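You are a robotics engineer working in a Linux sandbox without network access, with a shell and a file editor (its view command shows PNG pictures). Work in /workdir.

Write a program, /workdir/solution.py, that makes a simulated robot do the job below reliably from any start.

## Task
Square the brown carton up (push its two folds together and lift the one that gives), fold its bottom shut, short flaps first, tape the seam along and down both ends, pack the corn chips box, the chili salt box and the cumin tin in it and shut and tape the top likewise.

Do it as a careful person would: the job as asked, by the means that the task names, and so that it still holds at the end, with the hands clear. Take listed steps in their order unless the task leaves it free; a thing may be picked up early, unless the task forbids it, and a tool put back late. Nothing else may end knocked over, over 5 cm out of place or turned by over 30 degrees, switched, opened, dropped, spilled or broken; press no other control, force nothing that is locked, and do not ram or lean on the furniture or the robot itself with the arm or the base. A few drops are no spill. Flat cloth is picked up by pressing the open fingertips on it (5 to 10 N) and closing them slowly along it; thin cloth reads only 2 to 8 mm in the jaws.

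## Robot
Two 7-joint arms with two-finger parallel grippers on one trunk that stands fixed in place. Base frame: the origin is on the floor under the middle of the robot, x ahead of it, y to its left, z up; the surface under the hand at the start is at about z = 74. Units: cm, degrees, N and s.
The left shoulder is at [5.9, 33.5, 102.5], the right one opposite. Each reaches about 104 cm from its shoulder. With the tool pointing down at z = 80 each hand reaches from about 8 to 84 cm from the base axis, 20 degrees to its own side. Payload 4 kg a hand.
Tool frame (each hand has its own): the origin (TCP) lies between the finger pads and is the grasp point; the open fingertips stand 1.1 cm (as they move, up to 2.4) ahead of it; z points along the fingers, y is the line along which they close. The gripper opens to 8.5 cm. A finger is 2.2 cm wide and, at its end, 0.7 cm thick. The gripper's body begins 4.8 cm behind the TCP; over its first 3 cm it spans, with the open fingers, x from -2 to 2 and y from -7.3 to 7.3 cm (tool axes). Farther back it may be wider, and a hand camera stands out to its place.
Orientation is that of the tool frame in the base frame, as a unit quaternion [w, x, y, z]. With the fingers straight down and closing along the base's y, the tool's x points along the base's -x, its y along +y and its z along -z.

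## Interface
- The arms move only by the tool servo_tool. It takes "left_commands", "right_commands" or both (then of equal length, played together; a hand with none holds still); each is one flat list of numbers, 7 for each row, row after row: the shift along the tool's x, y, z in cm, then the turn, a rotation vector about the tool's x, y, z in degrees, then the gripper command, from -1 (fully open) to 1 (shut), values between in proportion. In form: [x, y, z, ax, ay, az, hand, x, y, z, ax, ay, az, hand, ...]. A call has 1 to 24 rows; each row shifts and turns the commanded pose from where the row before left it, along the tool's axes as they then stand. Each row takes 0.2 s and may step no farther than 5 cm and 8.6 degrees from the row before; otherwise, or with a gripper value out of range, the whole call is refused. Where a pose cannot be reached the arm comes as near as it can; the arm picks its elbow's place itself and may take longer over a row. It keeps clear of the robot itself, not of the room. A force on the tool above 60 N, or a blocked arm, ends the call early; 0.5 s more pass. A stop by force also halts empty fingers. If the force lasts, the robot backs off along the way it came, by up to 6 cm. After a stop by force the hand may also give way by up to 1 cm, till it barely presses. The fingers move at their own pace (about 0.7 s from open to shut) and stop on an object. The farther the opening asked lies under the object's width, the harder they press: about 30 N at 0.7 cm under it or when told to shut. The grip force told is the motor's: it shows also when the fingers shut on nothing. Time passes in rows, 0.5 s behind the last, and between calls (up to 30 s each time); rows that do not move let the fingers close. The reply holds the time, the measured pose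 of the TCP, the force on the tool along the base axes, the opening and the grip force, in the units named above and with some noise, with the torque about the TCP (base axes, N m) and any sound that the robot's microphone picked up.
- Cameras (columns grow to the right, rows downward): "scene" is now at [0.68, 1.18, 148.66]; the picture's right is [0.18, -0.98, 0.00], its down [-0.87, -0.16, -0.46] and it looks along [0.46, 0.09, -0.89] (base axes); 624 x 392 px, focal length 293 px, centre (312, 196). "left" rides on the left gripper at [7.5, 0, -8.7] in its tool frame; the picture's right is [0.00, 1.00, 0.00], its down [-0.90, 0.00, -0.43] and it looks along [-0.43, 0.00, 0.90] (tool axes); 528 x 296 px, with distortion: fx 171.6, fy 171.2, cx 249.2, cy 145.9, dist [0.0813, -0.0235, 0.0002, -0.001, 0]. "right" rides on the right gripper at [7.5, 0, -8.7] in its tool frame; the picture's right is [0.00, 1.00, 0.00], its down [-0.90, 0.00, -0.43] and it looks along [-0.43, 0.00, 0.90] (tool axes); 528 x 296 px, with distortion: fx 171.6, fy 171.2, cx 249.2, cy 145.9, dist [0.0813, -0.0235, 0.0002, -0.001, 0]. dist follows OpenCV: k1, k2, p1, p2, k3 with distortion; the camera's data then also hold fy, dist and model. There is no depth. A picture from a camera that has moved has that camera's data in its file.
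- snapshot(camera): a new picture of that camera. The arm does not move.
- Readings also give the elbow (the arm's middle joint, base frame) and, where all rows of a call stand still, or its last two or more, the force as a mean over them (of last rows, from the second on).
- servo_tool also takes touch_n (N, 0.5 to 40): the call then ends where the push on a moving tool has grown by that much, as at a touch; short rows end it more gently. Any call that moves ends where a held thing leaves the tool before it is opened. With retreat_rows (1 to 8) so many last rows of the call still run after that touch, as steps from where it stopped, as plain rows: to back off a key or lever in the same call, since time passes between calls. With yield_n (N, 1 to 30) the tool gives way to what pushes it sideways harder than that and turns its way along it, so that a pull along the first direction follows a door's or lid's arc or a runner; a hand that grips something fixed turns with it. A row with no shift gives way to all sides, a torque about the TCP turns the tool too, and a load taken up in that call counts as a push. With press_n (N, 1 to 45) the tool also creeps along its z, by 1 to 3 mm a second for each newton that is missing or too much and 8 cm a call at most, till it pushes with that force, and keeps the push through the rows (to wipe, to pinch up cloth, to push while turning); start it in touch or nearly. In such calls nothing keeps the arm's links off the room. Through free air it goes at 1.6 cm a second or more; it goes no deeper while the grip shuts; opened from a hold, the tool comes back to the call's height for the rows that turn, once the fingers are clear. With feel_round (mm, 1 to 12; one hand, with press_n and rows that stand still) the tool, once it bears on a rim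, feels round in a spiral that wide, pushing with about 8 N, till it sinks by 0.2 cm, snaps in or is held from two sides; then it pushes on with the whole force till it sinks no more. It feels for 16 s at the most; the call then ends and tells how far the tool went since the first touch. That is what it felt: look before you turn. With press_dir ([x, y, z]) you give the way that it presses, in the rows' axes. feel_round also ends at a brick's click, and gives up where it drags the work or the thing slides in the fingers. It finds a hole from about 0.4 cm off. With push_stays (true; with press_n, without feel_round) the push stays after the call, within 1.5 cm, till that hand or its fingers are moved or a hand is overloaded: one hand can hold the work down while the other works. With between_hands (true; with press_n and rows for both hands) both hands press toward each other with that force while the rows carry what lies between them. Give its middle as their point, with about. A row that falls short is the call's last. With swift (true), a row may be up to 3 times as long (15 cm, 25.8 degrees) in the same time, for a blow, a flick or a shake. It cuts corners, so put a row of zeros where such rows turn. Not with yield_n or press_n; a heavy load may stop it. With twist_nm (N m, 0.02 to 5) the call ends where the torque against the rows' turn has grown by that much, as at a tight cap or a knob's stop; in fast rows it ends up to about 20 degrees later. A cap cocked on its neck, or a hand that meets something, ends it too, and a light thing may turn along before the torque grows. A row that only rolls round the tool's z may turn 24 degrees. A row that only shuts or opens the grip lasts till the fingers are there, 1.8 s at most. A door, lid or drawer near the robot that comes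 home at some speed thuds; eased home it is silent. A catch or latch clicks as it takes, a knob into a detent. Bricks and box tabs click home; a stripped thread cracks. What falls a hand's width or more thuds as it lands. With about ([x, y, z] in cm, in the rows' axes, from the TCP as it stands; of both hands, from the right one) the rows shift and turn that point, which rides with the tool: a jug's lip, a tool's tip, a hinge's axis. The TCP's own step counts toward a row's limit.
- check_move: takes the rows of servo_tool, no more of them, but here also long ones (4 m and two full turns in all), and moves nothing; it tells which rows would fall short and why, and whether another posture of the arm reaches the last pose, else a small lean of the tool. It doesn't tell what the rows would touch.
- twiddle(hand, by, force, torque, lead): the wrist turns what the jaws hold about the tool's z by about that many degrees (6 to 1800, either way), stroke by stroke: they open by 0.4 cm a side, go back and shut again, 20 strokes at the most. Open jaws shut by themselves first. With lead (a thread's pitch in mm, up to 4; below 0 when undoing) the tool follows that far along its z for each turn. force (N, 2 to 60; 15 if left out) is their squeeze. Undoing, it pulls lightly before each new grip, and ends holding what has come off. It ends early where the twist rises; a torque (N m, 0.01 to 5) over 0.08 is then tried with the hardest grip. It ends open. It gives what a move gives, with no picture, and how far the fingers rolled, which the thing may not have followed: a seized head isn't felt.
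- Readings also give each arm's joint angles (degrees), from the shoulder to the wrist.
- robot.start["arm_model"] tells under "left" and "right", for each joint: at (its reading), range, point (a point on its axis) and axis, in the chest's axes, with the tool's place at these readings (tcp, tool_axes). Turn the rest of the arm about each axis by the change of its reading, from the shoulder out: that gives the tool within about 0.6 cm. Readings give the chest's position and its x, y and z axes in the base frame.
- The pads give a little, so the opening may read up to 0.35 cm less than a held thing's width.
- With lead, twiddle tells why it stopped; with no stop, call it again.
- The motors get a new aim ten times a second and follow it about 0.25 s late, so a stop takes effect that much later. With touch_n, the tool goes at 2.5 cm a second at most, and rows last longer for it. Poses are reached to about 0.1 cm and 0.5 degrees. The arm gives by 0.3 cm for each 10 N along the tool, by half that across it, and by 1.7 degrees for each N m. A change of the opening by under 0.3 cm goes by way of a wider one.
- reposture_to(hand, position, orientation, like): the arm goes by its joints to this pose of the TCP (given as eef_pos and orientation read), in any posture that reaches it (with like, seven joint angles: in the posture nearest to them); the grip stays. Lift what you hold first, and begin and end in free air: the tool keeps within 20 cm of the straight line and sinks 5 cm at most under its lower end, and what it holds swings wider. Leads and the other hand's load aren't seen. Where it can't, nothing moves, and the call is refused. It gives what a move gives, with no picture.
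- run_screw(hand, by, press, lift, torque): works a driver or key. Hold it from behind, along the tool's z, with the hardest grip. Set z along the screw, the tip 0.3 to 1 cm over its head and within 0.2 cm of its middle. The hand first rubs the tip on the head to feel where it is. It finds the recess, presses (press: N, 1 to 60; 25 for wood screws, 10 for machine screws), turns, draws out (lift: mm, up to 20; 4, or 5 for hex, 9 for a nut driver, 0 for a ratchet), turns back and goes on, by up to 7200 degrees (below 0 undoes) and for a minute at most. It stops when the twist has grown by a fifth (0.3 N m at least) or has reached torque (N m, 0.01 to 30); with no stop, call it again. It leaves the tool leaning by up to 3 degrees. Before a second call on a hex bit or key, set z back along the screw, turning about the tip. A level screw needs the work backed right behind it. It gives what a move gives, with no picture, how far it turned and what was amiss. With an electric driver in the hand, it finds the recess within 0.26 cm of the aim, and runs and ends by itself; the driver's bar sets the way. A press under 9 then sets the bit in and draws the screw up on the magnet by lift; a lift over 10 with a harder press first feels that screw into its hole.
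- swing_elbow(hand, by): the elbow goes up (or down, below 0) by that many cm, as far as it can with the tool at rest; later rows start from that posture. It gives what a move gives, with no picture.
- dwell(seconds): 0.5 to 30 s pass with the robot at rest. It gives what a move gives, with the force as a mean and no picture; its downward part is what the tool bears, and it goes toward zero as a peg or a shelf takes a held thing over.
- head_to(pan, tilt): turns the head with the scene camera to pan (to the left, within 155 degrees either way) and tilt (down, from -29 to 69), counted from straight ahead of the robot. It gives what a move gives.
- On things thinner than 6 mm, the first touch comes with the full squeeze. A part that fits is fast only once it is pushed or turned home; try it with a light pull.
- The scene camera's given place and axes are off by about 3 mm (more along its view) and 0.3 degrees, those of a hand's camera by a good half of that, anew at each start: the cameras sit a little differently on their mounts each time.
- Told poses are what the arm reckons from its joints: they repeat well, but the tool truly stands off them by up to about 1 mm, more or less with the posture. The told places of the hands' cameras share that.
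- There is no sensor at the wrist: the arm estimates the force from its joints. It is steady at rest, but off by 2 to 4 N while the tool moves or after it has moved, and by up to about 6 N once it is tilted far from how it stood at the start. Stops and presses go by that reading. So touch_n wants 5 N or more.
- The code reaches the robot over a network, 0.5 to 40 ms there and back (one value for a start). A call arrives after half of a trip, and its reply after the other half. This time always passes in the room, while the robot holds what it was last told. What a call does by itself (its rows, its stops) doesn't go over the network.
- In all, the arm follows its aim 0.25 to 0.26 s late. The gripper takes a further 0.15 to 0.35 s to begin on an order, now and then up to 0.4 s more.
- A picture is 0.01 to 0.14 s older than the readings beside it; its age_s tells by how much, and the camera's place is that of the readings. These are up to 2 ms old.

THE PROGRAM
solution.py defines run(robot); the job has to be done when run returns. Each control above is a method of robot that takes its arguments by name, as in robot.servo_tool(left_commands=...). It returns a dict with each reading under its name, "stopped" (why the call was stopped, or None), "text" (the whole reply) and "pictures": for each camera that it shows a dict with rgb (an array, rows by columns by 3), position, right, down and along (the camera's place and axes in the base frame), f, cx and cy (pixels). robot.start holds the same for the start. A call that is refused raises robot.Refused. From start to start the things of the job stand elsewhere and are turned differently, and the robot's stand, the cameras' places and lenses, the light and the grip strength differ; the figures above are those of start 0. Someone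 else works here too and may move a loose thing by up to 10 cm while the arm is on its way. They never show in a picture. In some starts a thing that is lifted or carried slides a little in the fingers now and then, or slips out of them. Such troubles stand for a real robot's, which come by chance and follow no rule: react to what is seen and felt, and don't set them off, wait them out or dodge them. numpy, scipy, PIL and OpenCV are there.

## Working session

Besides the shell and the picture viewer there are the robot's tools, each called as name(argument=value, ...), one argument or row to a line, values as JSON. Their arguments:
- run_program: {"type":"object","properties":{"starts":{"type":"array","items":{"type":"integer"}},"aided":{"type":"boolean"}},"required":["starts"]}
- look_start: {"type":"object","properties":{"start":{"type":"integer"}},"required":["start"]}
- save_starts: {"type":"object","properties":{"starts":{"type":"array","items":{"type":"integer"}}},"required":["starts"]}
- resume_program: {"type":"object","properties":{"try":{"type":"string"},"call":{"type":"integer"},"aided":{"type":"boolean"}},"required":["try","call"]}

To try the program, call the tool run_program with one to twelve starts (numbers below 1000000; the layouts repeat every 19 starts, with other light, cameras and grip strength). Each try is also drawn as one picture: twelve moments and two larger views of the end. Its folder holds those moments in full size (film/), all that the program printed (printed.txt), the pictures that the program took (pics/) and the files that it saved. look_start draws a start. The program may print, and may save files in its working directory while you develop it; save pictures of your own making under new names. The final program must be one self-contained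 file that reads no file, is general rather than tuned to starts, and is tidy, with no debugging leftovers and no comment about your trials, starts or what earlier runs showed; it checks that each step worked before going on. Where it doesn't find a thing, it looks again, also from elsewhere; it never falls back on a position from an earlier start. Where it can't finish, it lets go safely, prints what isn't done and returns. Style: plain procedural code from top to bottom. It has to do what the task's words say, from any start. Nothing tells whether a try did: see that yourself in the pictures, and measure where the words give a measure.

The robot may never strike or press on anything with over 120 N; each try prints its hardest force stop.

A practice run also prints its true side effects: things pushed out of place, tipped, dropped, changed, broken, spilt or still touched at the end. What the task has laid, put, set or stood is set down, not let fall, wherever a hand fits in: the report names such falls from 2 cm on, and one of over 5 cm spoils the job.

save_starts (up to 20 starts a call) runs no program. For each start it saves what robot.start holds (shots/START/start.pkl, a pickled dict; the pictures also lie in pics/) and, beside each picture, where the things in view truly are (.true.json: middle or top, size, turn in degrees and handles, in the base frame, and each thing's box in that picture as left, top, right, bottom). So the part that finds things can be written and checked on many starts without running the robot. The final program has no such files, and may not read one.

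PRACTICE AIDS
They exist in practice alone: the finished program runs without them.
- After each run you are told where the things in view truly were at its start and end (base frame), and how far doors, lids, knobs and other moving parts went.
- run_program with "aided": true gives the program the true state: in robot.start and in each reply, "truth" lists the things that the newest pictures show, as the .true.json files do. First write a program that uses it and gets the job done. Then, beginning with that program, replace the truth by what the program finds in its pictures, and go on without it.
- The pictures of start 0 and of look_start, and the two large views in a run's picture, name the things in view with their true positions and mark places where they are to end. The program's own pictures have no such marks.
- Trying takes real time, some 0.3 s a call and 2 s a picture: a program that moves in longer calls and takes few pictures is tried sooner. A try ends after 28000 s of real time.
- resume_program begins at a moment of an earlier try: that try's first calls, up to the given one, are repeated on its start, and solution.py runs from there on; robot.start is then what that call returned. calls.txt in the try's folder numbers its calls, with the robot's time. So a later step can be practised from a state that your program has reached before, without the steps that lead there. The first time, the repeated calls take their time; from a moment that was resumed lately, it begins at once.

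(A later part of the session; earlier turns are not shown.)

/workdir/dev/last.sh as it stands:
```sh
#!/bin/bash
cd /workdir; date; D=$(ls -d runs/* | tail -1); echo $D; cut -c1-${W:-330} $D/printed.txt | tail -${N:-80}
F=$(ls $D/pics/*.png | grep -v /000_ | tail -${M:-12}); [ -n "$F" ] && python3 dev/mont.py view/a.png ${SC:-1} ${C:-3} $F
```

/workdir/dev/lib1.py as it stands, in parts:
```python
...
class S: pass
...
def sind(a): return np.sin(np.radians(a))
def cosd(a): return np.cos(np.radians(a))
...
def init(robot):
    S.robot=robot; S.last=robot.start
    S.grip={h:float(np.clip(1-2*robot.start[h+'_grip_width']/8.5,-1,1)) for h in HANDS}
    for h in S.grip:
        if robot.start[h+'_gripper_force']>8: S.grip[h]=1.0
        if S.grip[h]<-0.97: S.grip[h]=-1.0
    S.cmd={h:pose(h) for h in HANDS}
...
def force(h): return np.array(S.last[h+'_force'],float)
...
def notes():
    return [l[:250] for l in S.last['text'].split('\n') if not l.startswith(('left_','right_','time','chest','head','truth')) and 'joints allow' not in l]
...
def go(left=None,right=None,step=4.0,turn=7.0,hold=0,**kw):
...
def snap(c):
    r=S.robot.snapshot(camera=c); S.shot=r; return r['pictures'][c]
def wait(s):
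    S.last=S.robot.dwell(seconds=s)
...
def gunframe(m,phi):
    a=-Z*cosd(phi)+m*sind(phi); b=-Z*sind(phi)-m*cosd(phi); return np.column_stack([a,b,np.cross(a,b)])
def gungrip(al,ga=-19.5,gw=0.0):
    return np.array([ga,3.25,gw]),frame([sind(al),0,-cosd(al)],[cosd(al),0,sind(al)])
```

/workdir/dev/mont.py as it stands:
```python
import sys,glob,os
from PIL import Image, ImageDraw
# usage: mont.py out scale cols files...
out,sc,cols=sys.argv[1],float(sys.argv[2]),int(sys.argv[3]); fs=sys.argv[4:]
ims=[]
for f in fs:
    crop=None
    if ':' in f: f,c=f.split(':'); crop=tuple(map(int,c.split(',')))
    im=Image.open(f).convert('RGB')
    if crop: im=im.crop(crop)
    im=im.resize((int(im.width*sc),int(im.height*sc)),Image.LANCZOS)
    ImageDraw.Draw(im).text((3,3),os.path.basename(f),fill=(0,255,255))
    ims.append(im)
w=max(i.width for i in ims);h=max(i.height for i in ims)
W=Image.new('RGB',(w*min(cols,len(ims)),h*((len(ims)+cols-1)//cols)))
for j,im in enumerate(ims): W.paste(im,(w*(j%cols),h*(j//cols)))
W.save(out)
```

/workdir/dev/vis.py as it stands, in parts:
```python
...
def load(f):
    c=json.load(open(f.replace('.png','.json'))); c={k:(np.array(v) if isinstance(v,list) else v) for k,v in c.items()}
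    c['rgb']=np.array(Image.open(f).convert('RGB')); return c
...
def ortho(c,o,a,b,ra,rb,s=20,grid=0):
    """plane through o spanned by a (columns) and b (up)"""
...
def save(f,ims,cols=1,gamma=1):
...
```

resume_program(
  try="009_start0",
  call=11,
  aided=true,
)

```text
start 0: the program ran to its end; ended at 50 s after 29 calls; force stops 0; side effects: carton left bottom is still touched; tape gun is still touched; picture: runs/011_start0/film.png
truly, at the start (base frame, cm): brown carton middle [39.3, -9.0, 74.2], turned -102.0 degrees; corn chips box middle [27.6, 12.2, 76.0], turned -76.0 degrees; brown carton inside top [35.0, -8.1, 81.8], turned -102.0 degrees; chili salt box middle [40.7, 17.2, 75.8], turned 5.0 degrees; cumin tin middle [50.2, 10.6, 75.9], turned -141.0 degrees; brown carton back top flap middle [44.9, -25.5, 75.1], turned to 0.0 degrees (shut 90.0, open 0.0); brown carton back wall middle [36.2, -23.7, 75.1], turned to 178.0 degrees (shut 90.0, open 0.0); brown carton front top flap middle [48.0, -10.9, 74.2], turned to 0.0 degrees (shut 90.0, open 0.0); brown carton left top flap middle [48.4, -7.4, 74.8], turned to 0.0 degrees (shut 90.0, open 0.0); brown carton left wall middle [40.1, -5.6, 74.8], turned to 2.0 degrees (shut 90.0, open 0.0); brown carton back bottom flap middle [27.5, -21.8, 75.1], turned to 0.0 degrees (shut 90.0, open 0.0); brown carton front bottom flap middle [30.7, -7.2, 74.2], turned to 0.0 degrees (shut 90.0, open 0.0); red tape gun middle [47.4, -52.3, 76.9], turned 25.0 degrees; carton leaflet middle [75.8, -6.7, 87.3], turned -99.0 degrees; brown carton left bottom flap middle [31.8, -3.8, 74.8], turned to 0.0 degrees (shut 90.0, open 0.0)
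truly, at the end (base frame, cm): corn chips box middle [27.6, 12.2, 76.0], turned -76.0 degrees; brown carton inside top [34.6, -8.5, 81.8], turned -101.0 degrees; chili salt box middle [40.7, 17.2, 75.8], turned 5.0 degrees; cumin tin middle [50.2, 10.6, 75.9], turned -141.0 degrees; red tape gun middle [37.8, -24.5, 92.4], turned -146.0 degrees; brown carton back wall middle [36.2, -24.1, 75.1], turned to 178.0 degrees (shut 90.0, open 0.0); brown carton back bottom flap middle [27.4, -22.4, 75.1], turned to 0.0 degrees (shut 90.0, open 0.0); brown carton front bottom flap middle [30.3, -7.7, 74.2], turned to -0.0 degrees (shut 90.0, open 0.0); brown carton left wall middle [39.7, -5.9, 74.8], turned to 2.0 degrees (shut 90.0, open 0.0); brown carton left bottom flap middle [31.4, -4.3, 74.8], turned to 0.4 degrees (shut 90.0, open 0.0); brown carton back top flap middle [44.9, -25.8, 75.1], turned to 0.4 degrees (shut 90.0, open 0.0); brown carton front top flap middle [47.7, -11.1, 74.2], turned to 0.1 degrees (shut 90.0, open 0.0); brown carton left top flap middle [48.0, -7.5, 74.8], turned to 0.0 degrees (shut 90.0, open 0.0); carton leaflet middle [75.8, -6.7, 87.3], turned -99.0 degrees
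truly, parts that move: brown carton back top flap turns from 90 (shut) to 0 (open) degrees: 0 at the start, 0 to 0.6 on the way, 0.4 at the end; brown carton back wall turns from 90 (shut) to 0 (open) degrees: 178 at the start, 178 to 178 on the way, 178 at the end; brown carton front top flap turns from 90 (shut) to 0 (open) degrees: 0 at the start, 0 to 0.1 on the way, 0.1 at the end; brown carton left top flap turns from 90 (shut) to 0 (open) degrees: 0 at the start, 0 to 0 on the way, 0 at the end; brown carton left wall turns from 90 (shut) to 0 (open) degrees: 2 at the start, 2 to 2 on the way, 2 at the end; brown carton back bottom flap turns from 90 (shut) to 0 (open) degrees: 0 at the start, 0 to 0 on the way, 0 at the end; brown carton front bottom flap turns from 90 (shut) to 0 (open) degrees: 0 at the start, -0.1 to 0 on the way, -0 at the end; brown carton left bottom flap turns from 90 (shut) to 0 (open) degrees: 0 at the start, 0 to 0.5 on the way, 0.4 at the end
over t 19.4 stop None []
    left [49.56 22.26 98.06] err [0. 0. 0.] 0.0 F [ 0.7 -0.6 -0.8] T [0.14 0.   0.12] w 8.53 0.0 q [-14  28 -42  90  20  70 148] el [ 25.  38. 140.]
    right [ 42.35 -21.43 103.02] err [ 0.05  0.07 -0.07] 0.2 F [ 1.7  1.3 -6. ] T [0.08 0.71 0.36] w 2.2 30.3 q [-26  31 -16  95 -36  88 -17] el [ 25. -43. 139.]
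w [ 0.64 -0.77  0.  ]
look t 24.3 stop None []
    left [ 35.7  -16.31  78.72] err [0.11 0.17 0.21] 0.2 F [1.  0.4 5.4] T [ 0.41  0.48 -0.22] w 8.53 0.1 q [ 16 117 -67 127  23 -98  88] el [43. 24. 84.]
    right [ 42.36 -21.43 103.03] err [ 0.06  0.07 -0.06] 0.2 F [ 0.6  1.1 -3.1] T [-0.14  0.45  0.32] w 2.2 30.1 q [-26  31 -16  95 -36  88 -17] el [ 25. -43. 139.]
near t 26.8 stop None []
    left [ 35.68 -16.34  78.71] err [0.09 0.14 0.2 ] 0.3 F [0.  0.5 5. ] T [ 0.34  0.51 -0.08] w 8.53 0.0 q [ 16 117 -67 127  23 -98  88] el [43. 24. 84.]
    right [ 42.28 -21.41  95.5 ] err [-0.02  0.09 -0.09] 0.3 F [ 2.3  2.2 -4.4] T [-0.18  0.34  0.49] w 2.2 30.2 q [-25  38 -16 100 -36  79 -10] el [ 29. -44. 136.]
0 [3.1 0.8 1.6] []
0.3 [ 1.9 -1.6  5.9] []
[('red tape gun', {'centre': [44.7, -18.6, 91.4], 'size': [30.7, 12.5, 5.8], 'yaw': 51.0, 'tilt': 94, 'foot_top_z': [74.7, 108.1], 'handles': [[40.9, -22.8, 99.1]]})]
2 [0.5 1.9 5.5] []
4 [2.3 0.6 4.5] []
8 [4.3 1.2 6.2] []
12 [2.7 2.3 3.2] []
15 [3.  1.5 2.7] []
[('red tape gun', {'centre': [33.3, -28.1, 91.3], 'size': [30.7, 12.5, 5.8], 'yaw': 51.0, 'tilt': 94, 'foot_top_z': [74.6, 108.0], 'handles': [[29.5, -32.4, 98.9]]})]
 t36.5  bF-0 bK0 bL0 tF0 tK0 tL0 wK178 wL2 | FL [ 1.5 -0.7  7.8] FR [3.  1.5 2.7] 
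phi -10 [1.  1.2 5.5] []
phi 10 [ 0.3 -0.3  1.7] []
phi 20 [-0.4 -0.2  1.8] []
phi 30 [0.9 0.6 0.4] []
phi 38 [-1.6  2.2 -0.6] []
[('red tape gun', {'centre': [43.9, -19.4, 84.3], 'size': [30.7, 12.5, 5.8], 'yaw': -146.0, 'tilt': 93, 'foot_top_z': [68.3, 100.3], 'handles': [[47.8, -17.0, 92.6]]})]
z 1 [-0.3  2.4 -6.4] []
z 2 [ 1.7  0.6 -6.2] []
z 3 [ 1.1  0.8 -6. ] []
z 5 [ 1.4  1.4 -7.2] []
z 8 [ 0.7  3.  -4.9] []
[('red tape gun', {'centre': [37.8, -24.5, 92.4], 'size': [30.7, 12.5, 5.8], 'yaw': -146.0, 'tilt': 93, 'foot_top_z': [76.4, 108.5], 'handles': [[41.6, -22.2, 100.8]]})]
 t49.8  bF-0 bK0 bL0 tF0 tK0 tL0 wK178 wL2 | FL [ 0.1 -1.3  3.5] FR [ 0.7  3.  -4.9]
```

```bash
cd /workdir && W=200 N=60 M=9 SC=1 C=3 bash dev/last.sh
```

```text
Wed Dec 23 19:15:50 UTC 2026
runs/011_start0
over t 19.4 stop None []
    left [49.56 22.26 98.06] err [0. 0. 0.] 0.0 F [ 0.7 -0.6 -0.8] T [0.14 0.   0.12] w 8.53 0.0 q [-14  28 -42  90  20  70 148] el [ 25.  38. 140.]
    right [ 42.35 -21.43 103.02] err [ 0.05  0.07 -0.07] 0.2 F [ 1.7  1.3 -6. ] T [0.08 0.71 0.36] w 2.2 30.3 q [-26  31 -16  95 -36  88 -17] el [ 25. -43. 139.]
w [ 0.64 -0.77  0.  ]
look t 24.3 stop None []
    left [ 35.7  -16.31  78.72] err [0.11 0.17 0.21] 0.2 F [1.  0.4 5.4] T [ 0.41  0.48 -0.22] w 8.53 0.1 q [ 16 117 -67 127  23 -98  88] el [43. 24. 84.]
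    right [ 42.36 -21.43 103.03] err [ 0.06  0.07 -0.06] 0.2 F [ 0.6  1.1 -3.1] T [-0.14  0.45  0.32] w 2.2 30.1 q [-26  31 -16  95 -36  88 -17] el [ 25. -43. 139.]
near t 26.8 stop None []
    left [ 35.68 -16.34  78.71] err [0.09 0.14 0.2 ] 0.3 F [0.  0.5 5. ] T [ 0.34  0.51 -0.08] w 8.53 0.0 q [ 16 117 -67 127  23 -98  88] el [43. 24. 84.]
    right [ 42.28 -21.41  95.5 ] err [-0.02  0.09 -0.09] 0.3 F [ 2.3  2.2 -4.4] T [-0.18  0.34  0.49] w 2.2 30.2 q [-25  38 -16 100 -36  79 -10] el [ 29. -44. 136.]
0 [3.1 0.8 1.6] []
0.3 [ 1.9 -1.6  5.9] []
[('red tape gun', {'centre': [44.7, -18.6, 91.4], 'size': [30.7, 12.5, 5.8], 'yaw': 51.0, 'tilt': 94, 'foot_top_z': [74.7, 108.1], 'handles': [[40.9, -22.8, 99.1]]})]
2 [0.5 1.9 5.5] []
4 [2.3 0.6 4.5] []
8 [4.3 1.2 6.2] []
12 [2.7 2.3 3.2] []
15 [3.  1.5 2.7] []
[('red tape gun', {'centre': [33.3, -28.1, 91.3], 'size': [30.7, 12.5, 5.8], 'yaw': 51.0, 'tilt': 94, 'foot_top_z': [74.6, 108.0], 'handles': [[29.5, -32.4, 98.9]]})]
 t36.5  bF-0 bK0 bL0 tF0 tK0 tL0 wK178 wL2 | FL [ 1.5 -0.7  7.8] FR [3.  1.5 2.7] 
phi -10 [1.  1.2 5.5] []
phi 10 [ 0.3 -0.3  1.7] []
phi 20 [-0.4 -0.2  1.8] []
phi 30 [0.9 0.6 0.4] []
phi 38 [-1.6  2.2 -0.6] []
[('red tape gun', {'centre': [43.9, -19.4, 84.3], 'size': [30.7, 12.5, 5.8], 'yaw': -146.0, 'tilt': 93, 'foot_top_z': [68.3, 100.3], 'handles': [[47.8, -17.0, 92.6]]})]
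z 1 [-0.3  2.4 -6.4] []
z 2 [ 1.7  0.6 -6.2] []
z 3 [ 1.1  0.8 -6. ] []
z 5 [ 1.4  1.4 -7.2] []
z 8 [ 0.7  3.  -4.9] []
[('red tape gun', {'centre': [37.8, -24.5, 92.4], 'size': [30.7, 12.5, 5.8], 'yaw': -146.0, 'tilt': 93, 'foot_top_z': [76.4, 108.5], 'handles': [[41.6, -22.2, 100.8]]})]
 t49.8  bF-0 bK0 bL0 tF0 tK0 tL0 wK178 wL2 | FL [ 0.1 -1.3  3.5] FR [ 0.7  3.  -4.9] 
```

View /workdir/view/a.png

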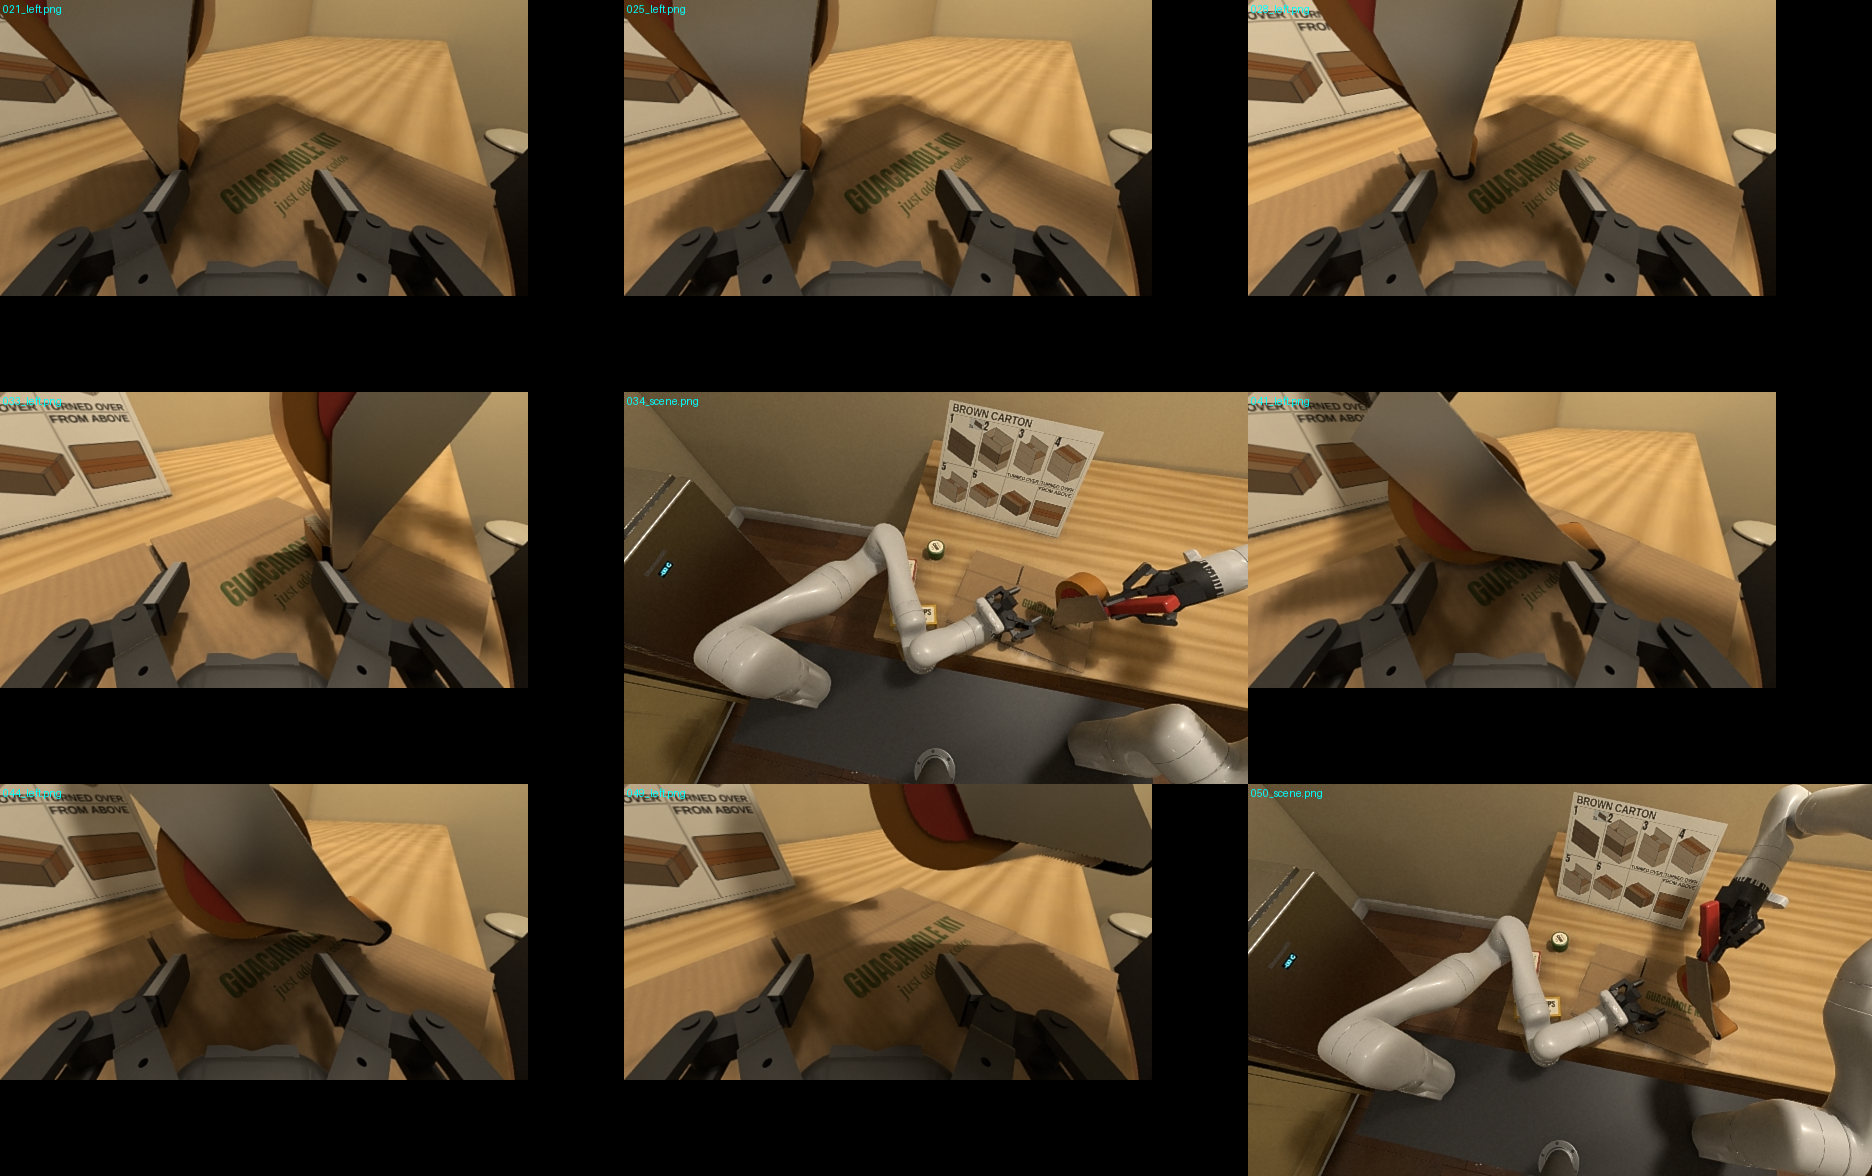

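```bash
cd /workdir && ls runs/00[2-4]*/pics/*.png | grep -v 000_; F=$(ls runs/00[2-4]*/pics/*.png | grep -v 000_ | grep -v scene| head -16); python3 dev/mont.py view/a.png 0.9 4 $F
```

```text
runs/002_start0/pics/002_left.png
runs/002_start0/pics/004_right.png
runs/002_start0/pics/007_right.png
runs/002_start0/pics/009_right.png
runs/002_start0/pics/012_right.png
runs/003_start0/pics/005_scene.png
runs/003_start0/pics/006_left.png
runs/003_start0/pics/007_right.png
runs/003_start0/pics/015_scene.png
runs/003_start0/pics/020_scene.png
runs/003_start0/pics/023_scene.png
runs/003_start0/pics/030_scene.png
runs/004_start0/pics/013_scene.png
runs/004_start0/pics/018_scene.png
runs/004_start0/pics/021_scene.png
runs/004_start0/pics/028_scene.png
```

View /workdir/view/a.png

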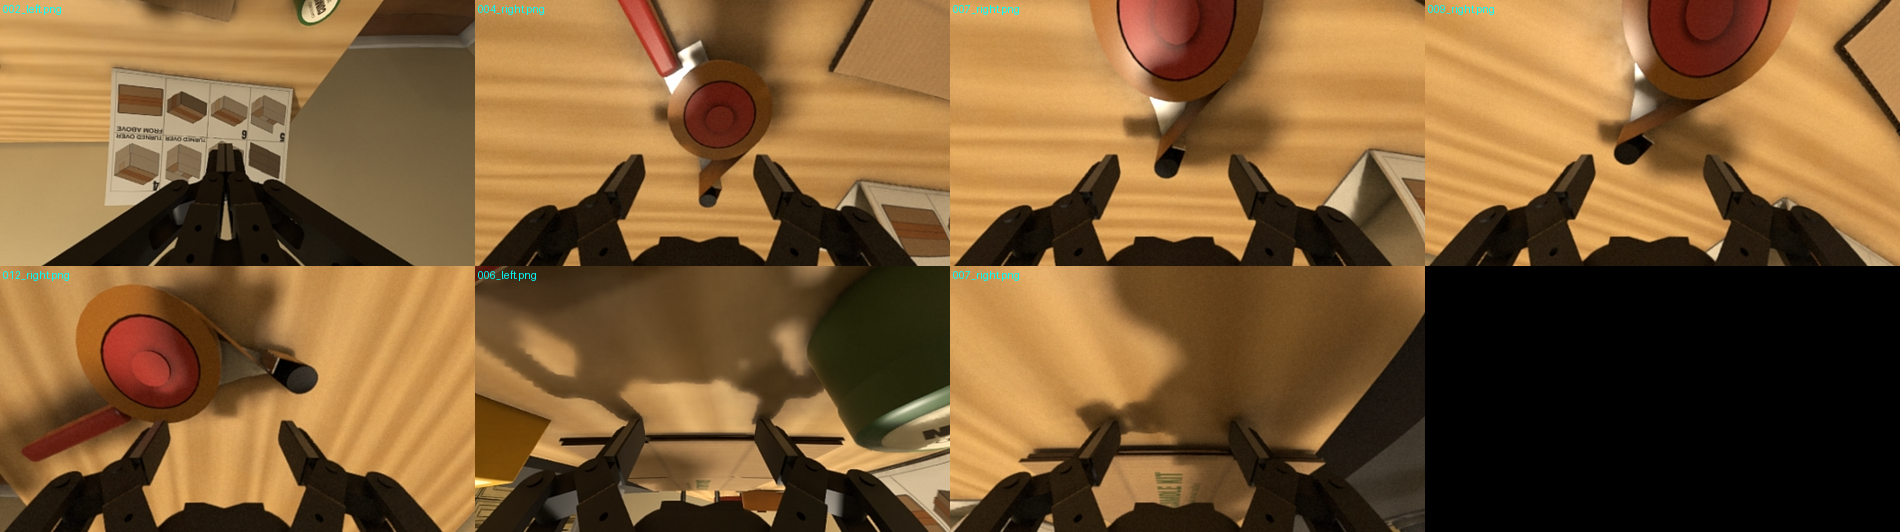

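```bash
cd /workdir && python3 dev/mont.py view/a.png 4.5 2 runs/010_start0/pics/049_scene.png:300,0,490,150 runs/002_start0/pics/012_right.png:220,50,410,170 runs/011_start0/pics/044_left.png:200,60,420,190 runs/011_start0/pics/049_left.png:300,0,528,120
```

```text
(no output)
```

View /workdir/view/a.png

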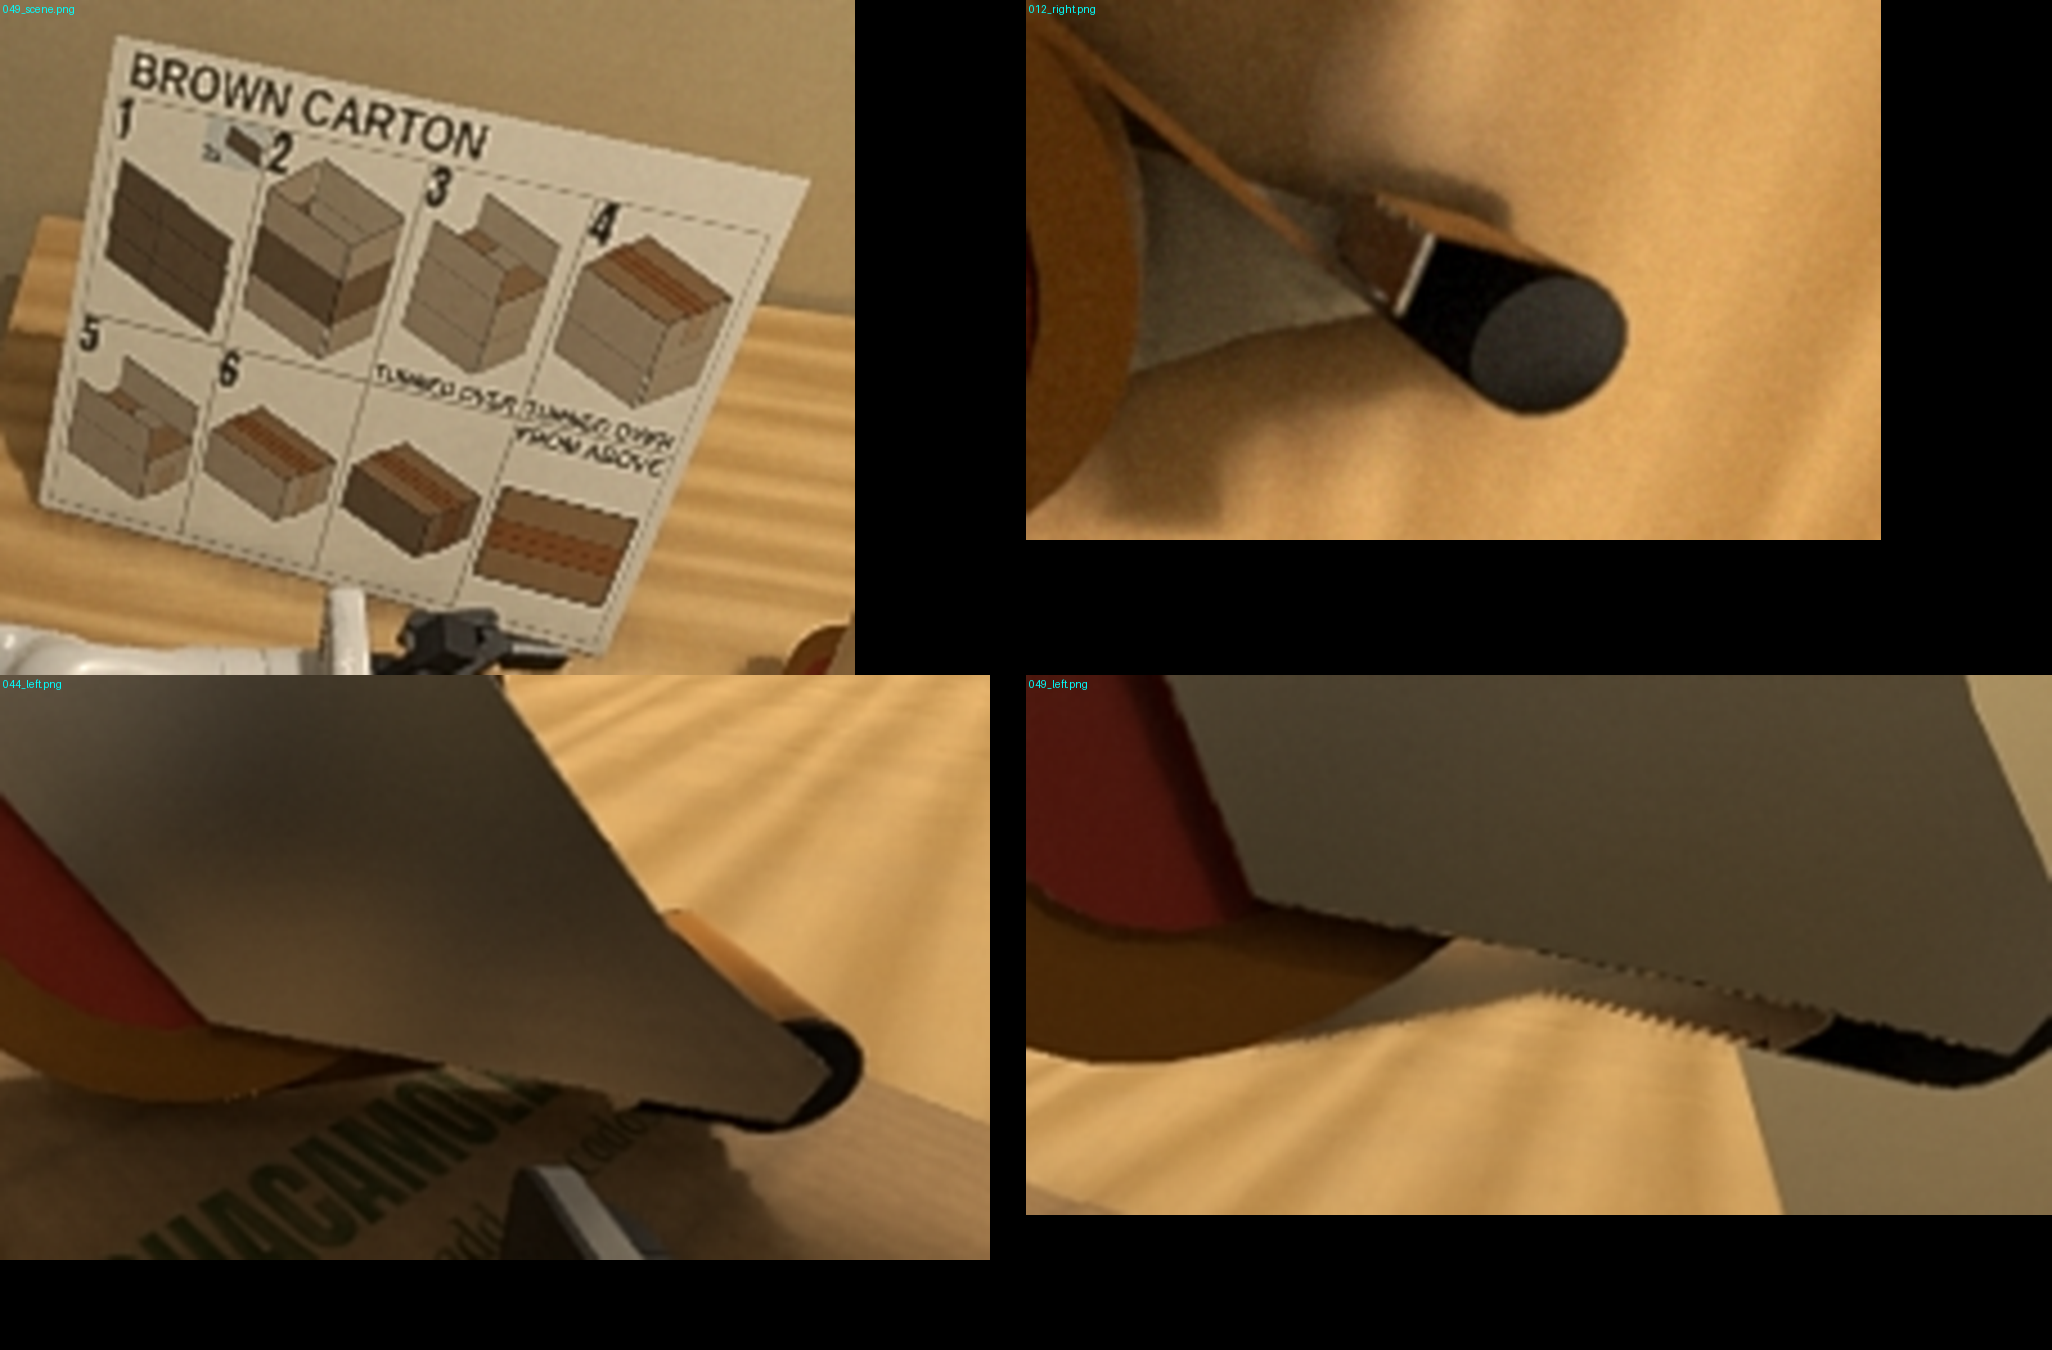

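```bash
cd /workdir && cat > dev/e6.py <<'E'
def run(robot):
    init(robot)
    g,Rg=gungrip(44,-19.0,0.3)
    def hand(o,G): return (o+G@g,G@Rg)
    def names(): print([ (t['name'],{k:v for k,v in t.items() if k not in('name','box','size','handles')}) for t in S.last['truth'] if 'tape' in t['name']])
    u=np.array([cosd(-102),sind(-102),0]); v=np.cross(Z,u); c=np.array([39.3,-9,74])
    for (o,m,L,ph,F) in ((c+20*u+8*v+2.5*Z,np.array([cosd(220),sind(220),0]),6,-10,16),(c-3.5*u+4*v+2.2*Z,-v,12,10,12),(c+8*u-12*v+2.5*Z,u,10,25,12)):
        G=gunframe(m,ph)
        go(right=[hand(o+6*Z,G)],step=2.5,turn=5,hold=2)
        go(right=[hand(o+0.5*Z,G)],step=1,hold=2)
        for d in(0,.3,.6,.9,1.2,1.5):
            go(right=[hand(o-d*Z,G)],step=.3,hold=3); print(d,force('right'),notes())
            if force('right')[2]>F: break
        names(); wait(1.5)
        for s in (L/3,2*L/3,L):
            go(right=[hand(o-d*Z+s*m,G)],step=.4); print(s,force('right'),notes())
        go(right=[hand(o+4*Z+(s+1)*m,G)],step=.7,hold=2); print('up',force('right'),notes())
        snap('scene'); names(); snap('right')
E
cat dev/lib1.py dev/e6.py > solution.py
```

```text
(no output)
```

resume_program(
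  try="009_start0",
  call=11,
  aided=true,
)

```text
start 0: the program ran to its end; ended at 88 s after 42 calls; force stops 0; side effects: tape gun is still touched; picture: runs/012_start0/film.png
truly, at the start (base frame, cm): brown carton middle [39.3, -9.0, 74.2], turned -102.0 degrees; corn chips box middle [27.6, 12.2, 76.0], turned -76.0 degrees; brown carton inside top [35.0, -8.1, 81.8], turned -102.0 degrees; chili salt box middle [40.7, 17.2, 75.8], turned 5.0 degrees; cumin tin middle [50.2, 10.6, 75.9], turned -141.0 degrees; brown carton back top flap middle [44.9, -25.5, 75.1], turned to 0.0 degrees (shut 90.0, open 0.0); brown carton back wall middle [36.2, -23.7, 75.1], turned to 178.0 degrees (shut 90.0, open 0.0); brown carton front top flap middle [48.0, -10.9, 74.2], turned to 0.0 degrees (shut 90.0, open 0.0); brown carton left top flap middle [48.4, -7.4, 74.8], turned to 0.0 degrees (shut 90.0, open 0.0); brown carton left wall middle [40.1, -5.6, 74.8], turned to 2.0 degrees (shut 90.0, open 0.0); brown carton back bottom flap middle [27.5, -21.8, 75.1], turned to 0.0 degrees (shut 90.0, open 0.0); brown carton front bottom flap middle [30.7, -7.2, 74.2], turned to 0.0 degrees (shut 90.0, open 0.0); red tape gun middle [47.4, -52.3, 76.9], turned 25.0 degrees; carton leaflet middle [75.8, -6.7, 87.3], turned -99.0 degrees; brown carton left bottom flap middle [31.8, -3.8, 74.8], turned to 0.0 degrees (shut 90.0, open 0.0)
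truly, at the end (base frame, cm): brown carton middle [39.3, -9.0, 74.2], turned -102.0 degrees; corn chips box middle [27.6, 12.2, 76.0], turned -76.0 degrees; brown carton inside top [35.0, -8.1, 81.8], turned -102.0 degrees; chili salt box middle [40.7, 17.2, 75.8], turned 5.0 degrees; cumin tin middle [50.2, 10.6, 75.9], turned -141.0 degrees; red tape gun middle [26.2, -14.8, 91.1], turned -100.0 degrees; brown carton back bottom flap middle [27.5, -21.8, 75.1], turned to 0.5 degrees (shut 90.0, open 0.0); brown carton front bottom flap middle [30.6, -7.2, 74.2], turned to 0.0 degrees (shut 90.0, open 0.0); brown carton left bottom flap middle [31.8, -3.8, 74.8], turned to 0.3 degrees (shut 90.0, open 0.0); brown carton back wall middle [36.2, -23.7, 75.1], turned to 178.0 degrees (shut 90.0, open 0.0); brown carton left wall middle [40.1, -5.6, 74.8], turned to 2.0 degrees (shut 90.0, open 0.0); brown carton back top flap middle [44.9, -25.5, 75.1], turned to 0.3 degrees (shut 90.0, open 0.0); brown carton front top flap middle [48.0, -10.9, 74.2], turned to 0.1 degrees (shut 90.0, open 0.0); brown carton left top flap middle [48.4, -7.4, 74.8], turned to 0.0 degrees (shut 90.0, open 0.0); carton leaflet middle [75.8, -6.7, 87.3], turned -99.0 degrees
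truly, parts that move: brown carton back top flap turns from 90 (shut) to 0 (open) degrees: 0 at the start, 0 to 0.4 on the way, 0.3 at the end; brown carton back wall turns from 90 (shut) to 0 (open) degrees: 178 at the start, 178 to 178 on the way, 178 at the end; brown carton front top flap turns from 90 (shut) to 0 (open) degrees: 0 at the start, 0 to 0.1 on the way, 0.1 at the end; brown carton left top flap turns from 90 (shut) to 0 (open) degrees: 0 at the start, 0 to 0 on the way, 0 at the end; brown carton left wall turns from 90 (shut) to 0 (open) degrees: 2 at the start, 2 to 2 on the way, 2 at the end; brown carton back bottom flap turns from 90 (shut) to 0 (open) degrees: 0 at the start, 0 to 0.7 on the way, 0.5 at the end; brown carton front bottom flap turns from 90 (shut) to 0 (open) degrees: 0 at the start, 0 to 0.1 on the way, 0 at the end; brown carton left bottom flap turns from 90 (shut) to 0 (open) degrees: 0 at the start, 0 to 0.5 on the way, 0.3 at the end
0 [ 0.3  0.  -2.6] []
0.3 [1.3 0.1 4.7] []
0.6 [ 1.1 -0.2  9.2] []
0.9 [ 0.8 -0.5 15.8] []
1.2 [ 1.1 -0.8 22.5] []
[('red tape gun', {'centre': [44.9, -28.6, 90.9], 'yaw': 46.0, 'tilt': 91, 'foot_top_z': [74.7, 107.1]})]
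2.0 [ 4.2  1.4 19.7] []
4.0 [ 4.1  0.8 19.3] []
6 [ 3.9  1.3 18.3] []
up [ 2.8  0.9 -5.4] []
[('red tape gun', {'centre': [39.6, -33.0, 95.2], 'yaw': 41.0, 'tilt': 90, 'foot_top_z': [79.0, 111.4]})]
0 [0.6 2.7 0.9] []
0.3 [0.6 1.7 4.9] []
0.6 [1.2 0.6 9.2] []
0.9 [ 3.1  0.5 13.4] []
[('red tape gun', {'centre': [51.1, -7.9, 88.9], 'yaw': 169.0, 'tilt': 90, 'foot_top_z': [72.6, 105.3]})]
4.0 [ 2.6 -1.2 13.2] []
8.0 [ 5.7  0.7 16.6] []
12 [ 4.4  1.7 14.3] []
up [ 2.   1.2 -6.8] []
[('red tape gun', {'centre': [38.5, -5.2, 93.0], 'yaw': 171.0, 'tilt': 89, 'foot_top_z': [76.8, 109.3]})]
0 [ 0.8  2.2 -6.4] []
0.3 [0.7 0.8 0.2] []
0.6 [-0.2  1.4  4.2] []
0.9 [-0.2  2.   4.5] []
1.2 [0.9 2.8 8.3] []
1.5 [-0.8  2.3  9.7] []
[('red tape gun', {'centre': [28.3, -4.4, 86.1], 'yaw': -100.0, 'tilt': 88, 'foot_top_z': [69.6, 102.6]})]
3.3333333333333335 [-1.3  3.   7.6] []
6.666666666666667 [-1.4  3.5  4.7] []
10 [0.7 2.9 3.3] []
up [ 2.1  2.1 -7.9] []
[('red tape gun', {'centre': [26.2, -14.8, 91.1], 'yaw': -100.0, 'tilt': 89, 'foot_top_z': [74.5, 107.6]})]
```

```bash
cd /workdir && W=200 N=0 M=6 SC=1 C=2 bash dev/last.sh
```

```text
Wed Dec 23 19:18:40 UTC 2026
runs/012_start0
```

View /workdir/view/a.png

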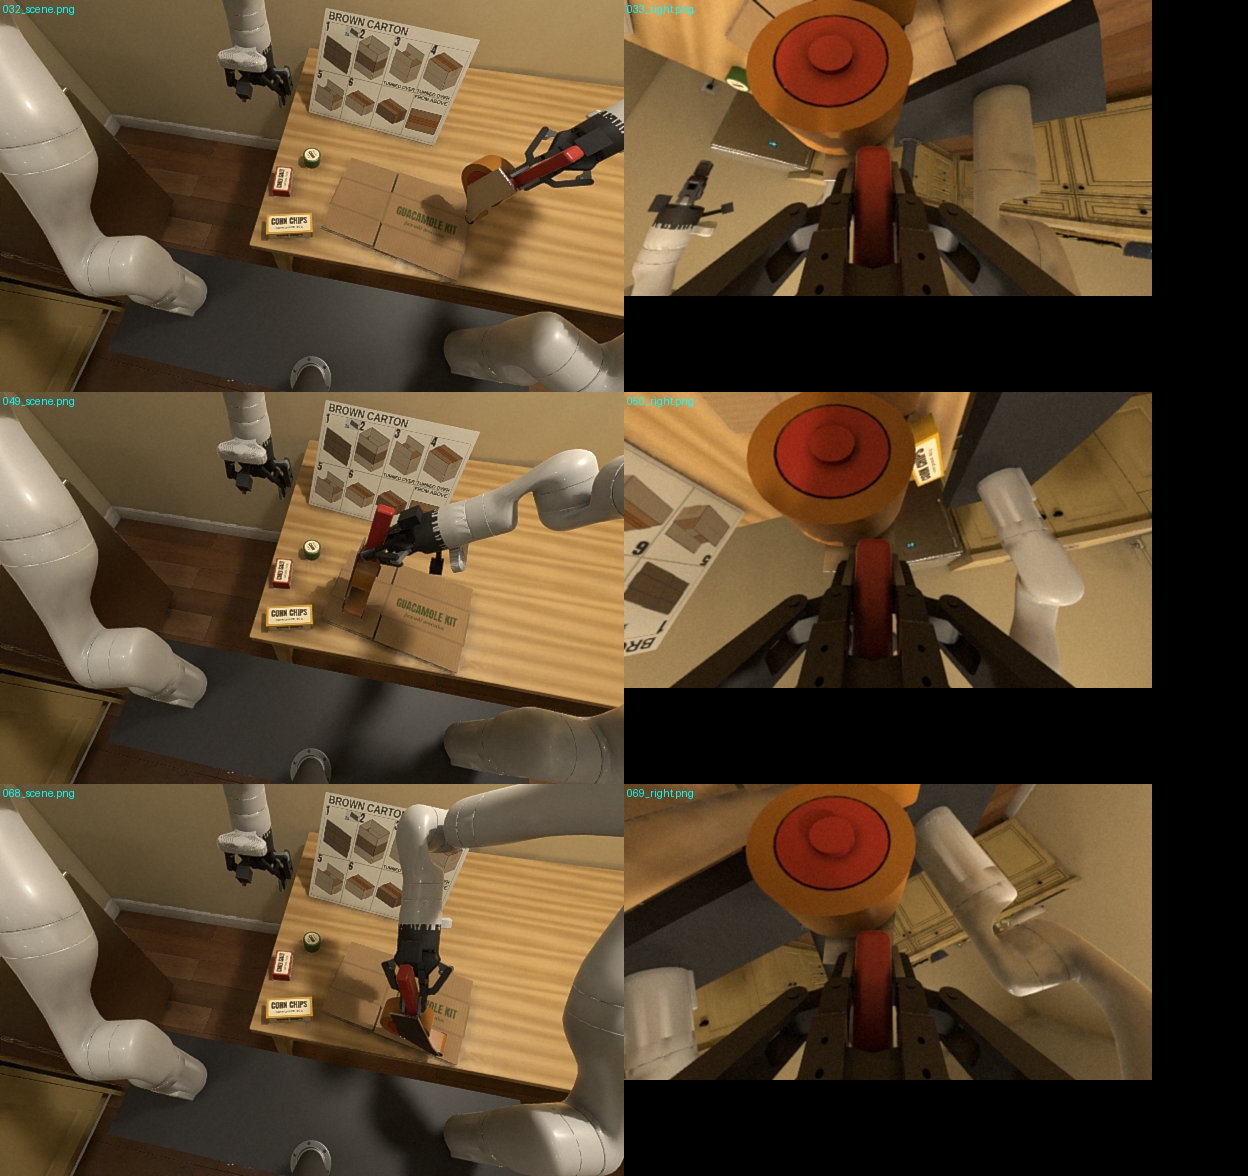

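```bash
cd /workdir && cat > dev/layouts.py <<'E'
import json,glob,numpy as np,cv2,sys
sys.path.insert(0,'dev'); import vis
ims=[]
for s in range(19):
    th={}
    for f in glob.glob(f'shots/{s}/pics/*.true.json'):
        d=json.load(open(f))
        for t in (d if isinstance(d,list) else d['things']): th[t['name']]=t
    c=vis.load(f'shots/{s}/pics/000_scene.png')
    S=3; im=vis.ortho(c,[0,0,74],[0,-1,0],[1,0,0],(-45,85),(5,105),S)
    def px(p): return (int((-p[1]+45)*S),int((105-p[0])*S))
    def rect(c,yaw,a0,a1,b0,b1,col):
        u=np.array([np.cos(np.radians(yaw)),np.sin(np.radians(yaw))]); v=np.array([-u[1],u[0]])
        cv2.polylines(im,[np.array([px(np.array(c[:2])+a*u+b*v) for a,b in((a0,b0),(a1,b0),(a1,b1),(a0,b1))])],True,col,1)
    for n,t in th.items():
        if n=='brown carton': rect(t['centre'],t['yaw'],-11,26,-12.5,12.5,(0,0,255))
        elif 'size' in t and 'centre' in t: a,b=t['size'][:2]; rect(t['centre'],t['yaw'],-a/2,a/2,-b/2,b/2,(0,255,0))
    for y in(33.5,-33.5): cv2.circle(im,px((6,y)),4,(255,0,0),-1)
    cv2.putText(im,str(s),(4,20),0,.7,(255,255,0),2); ims.append(im)
vis.save('view/lay.png',ims,5,0.8)
E
python3 dev/layouts.py
```

```text
(no output)
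```

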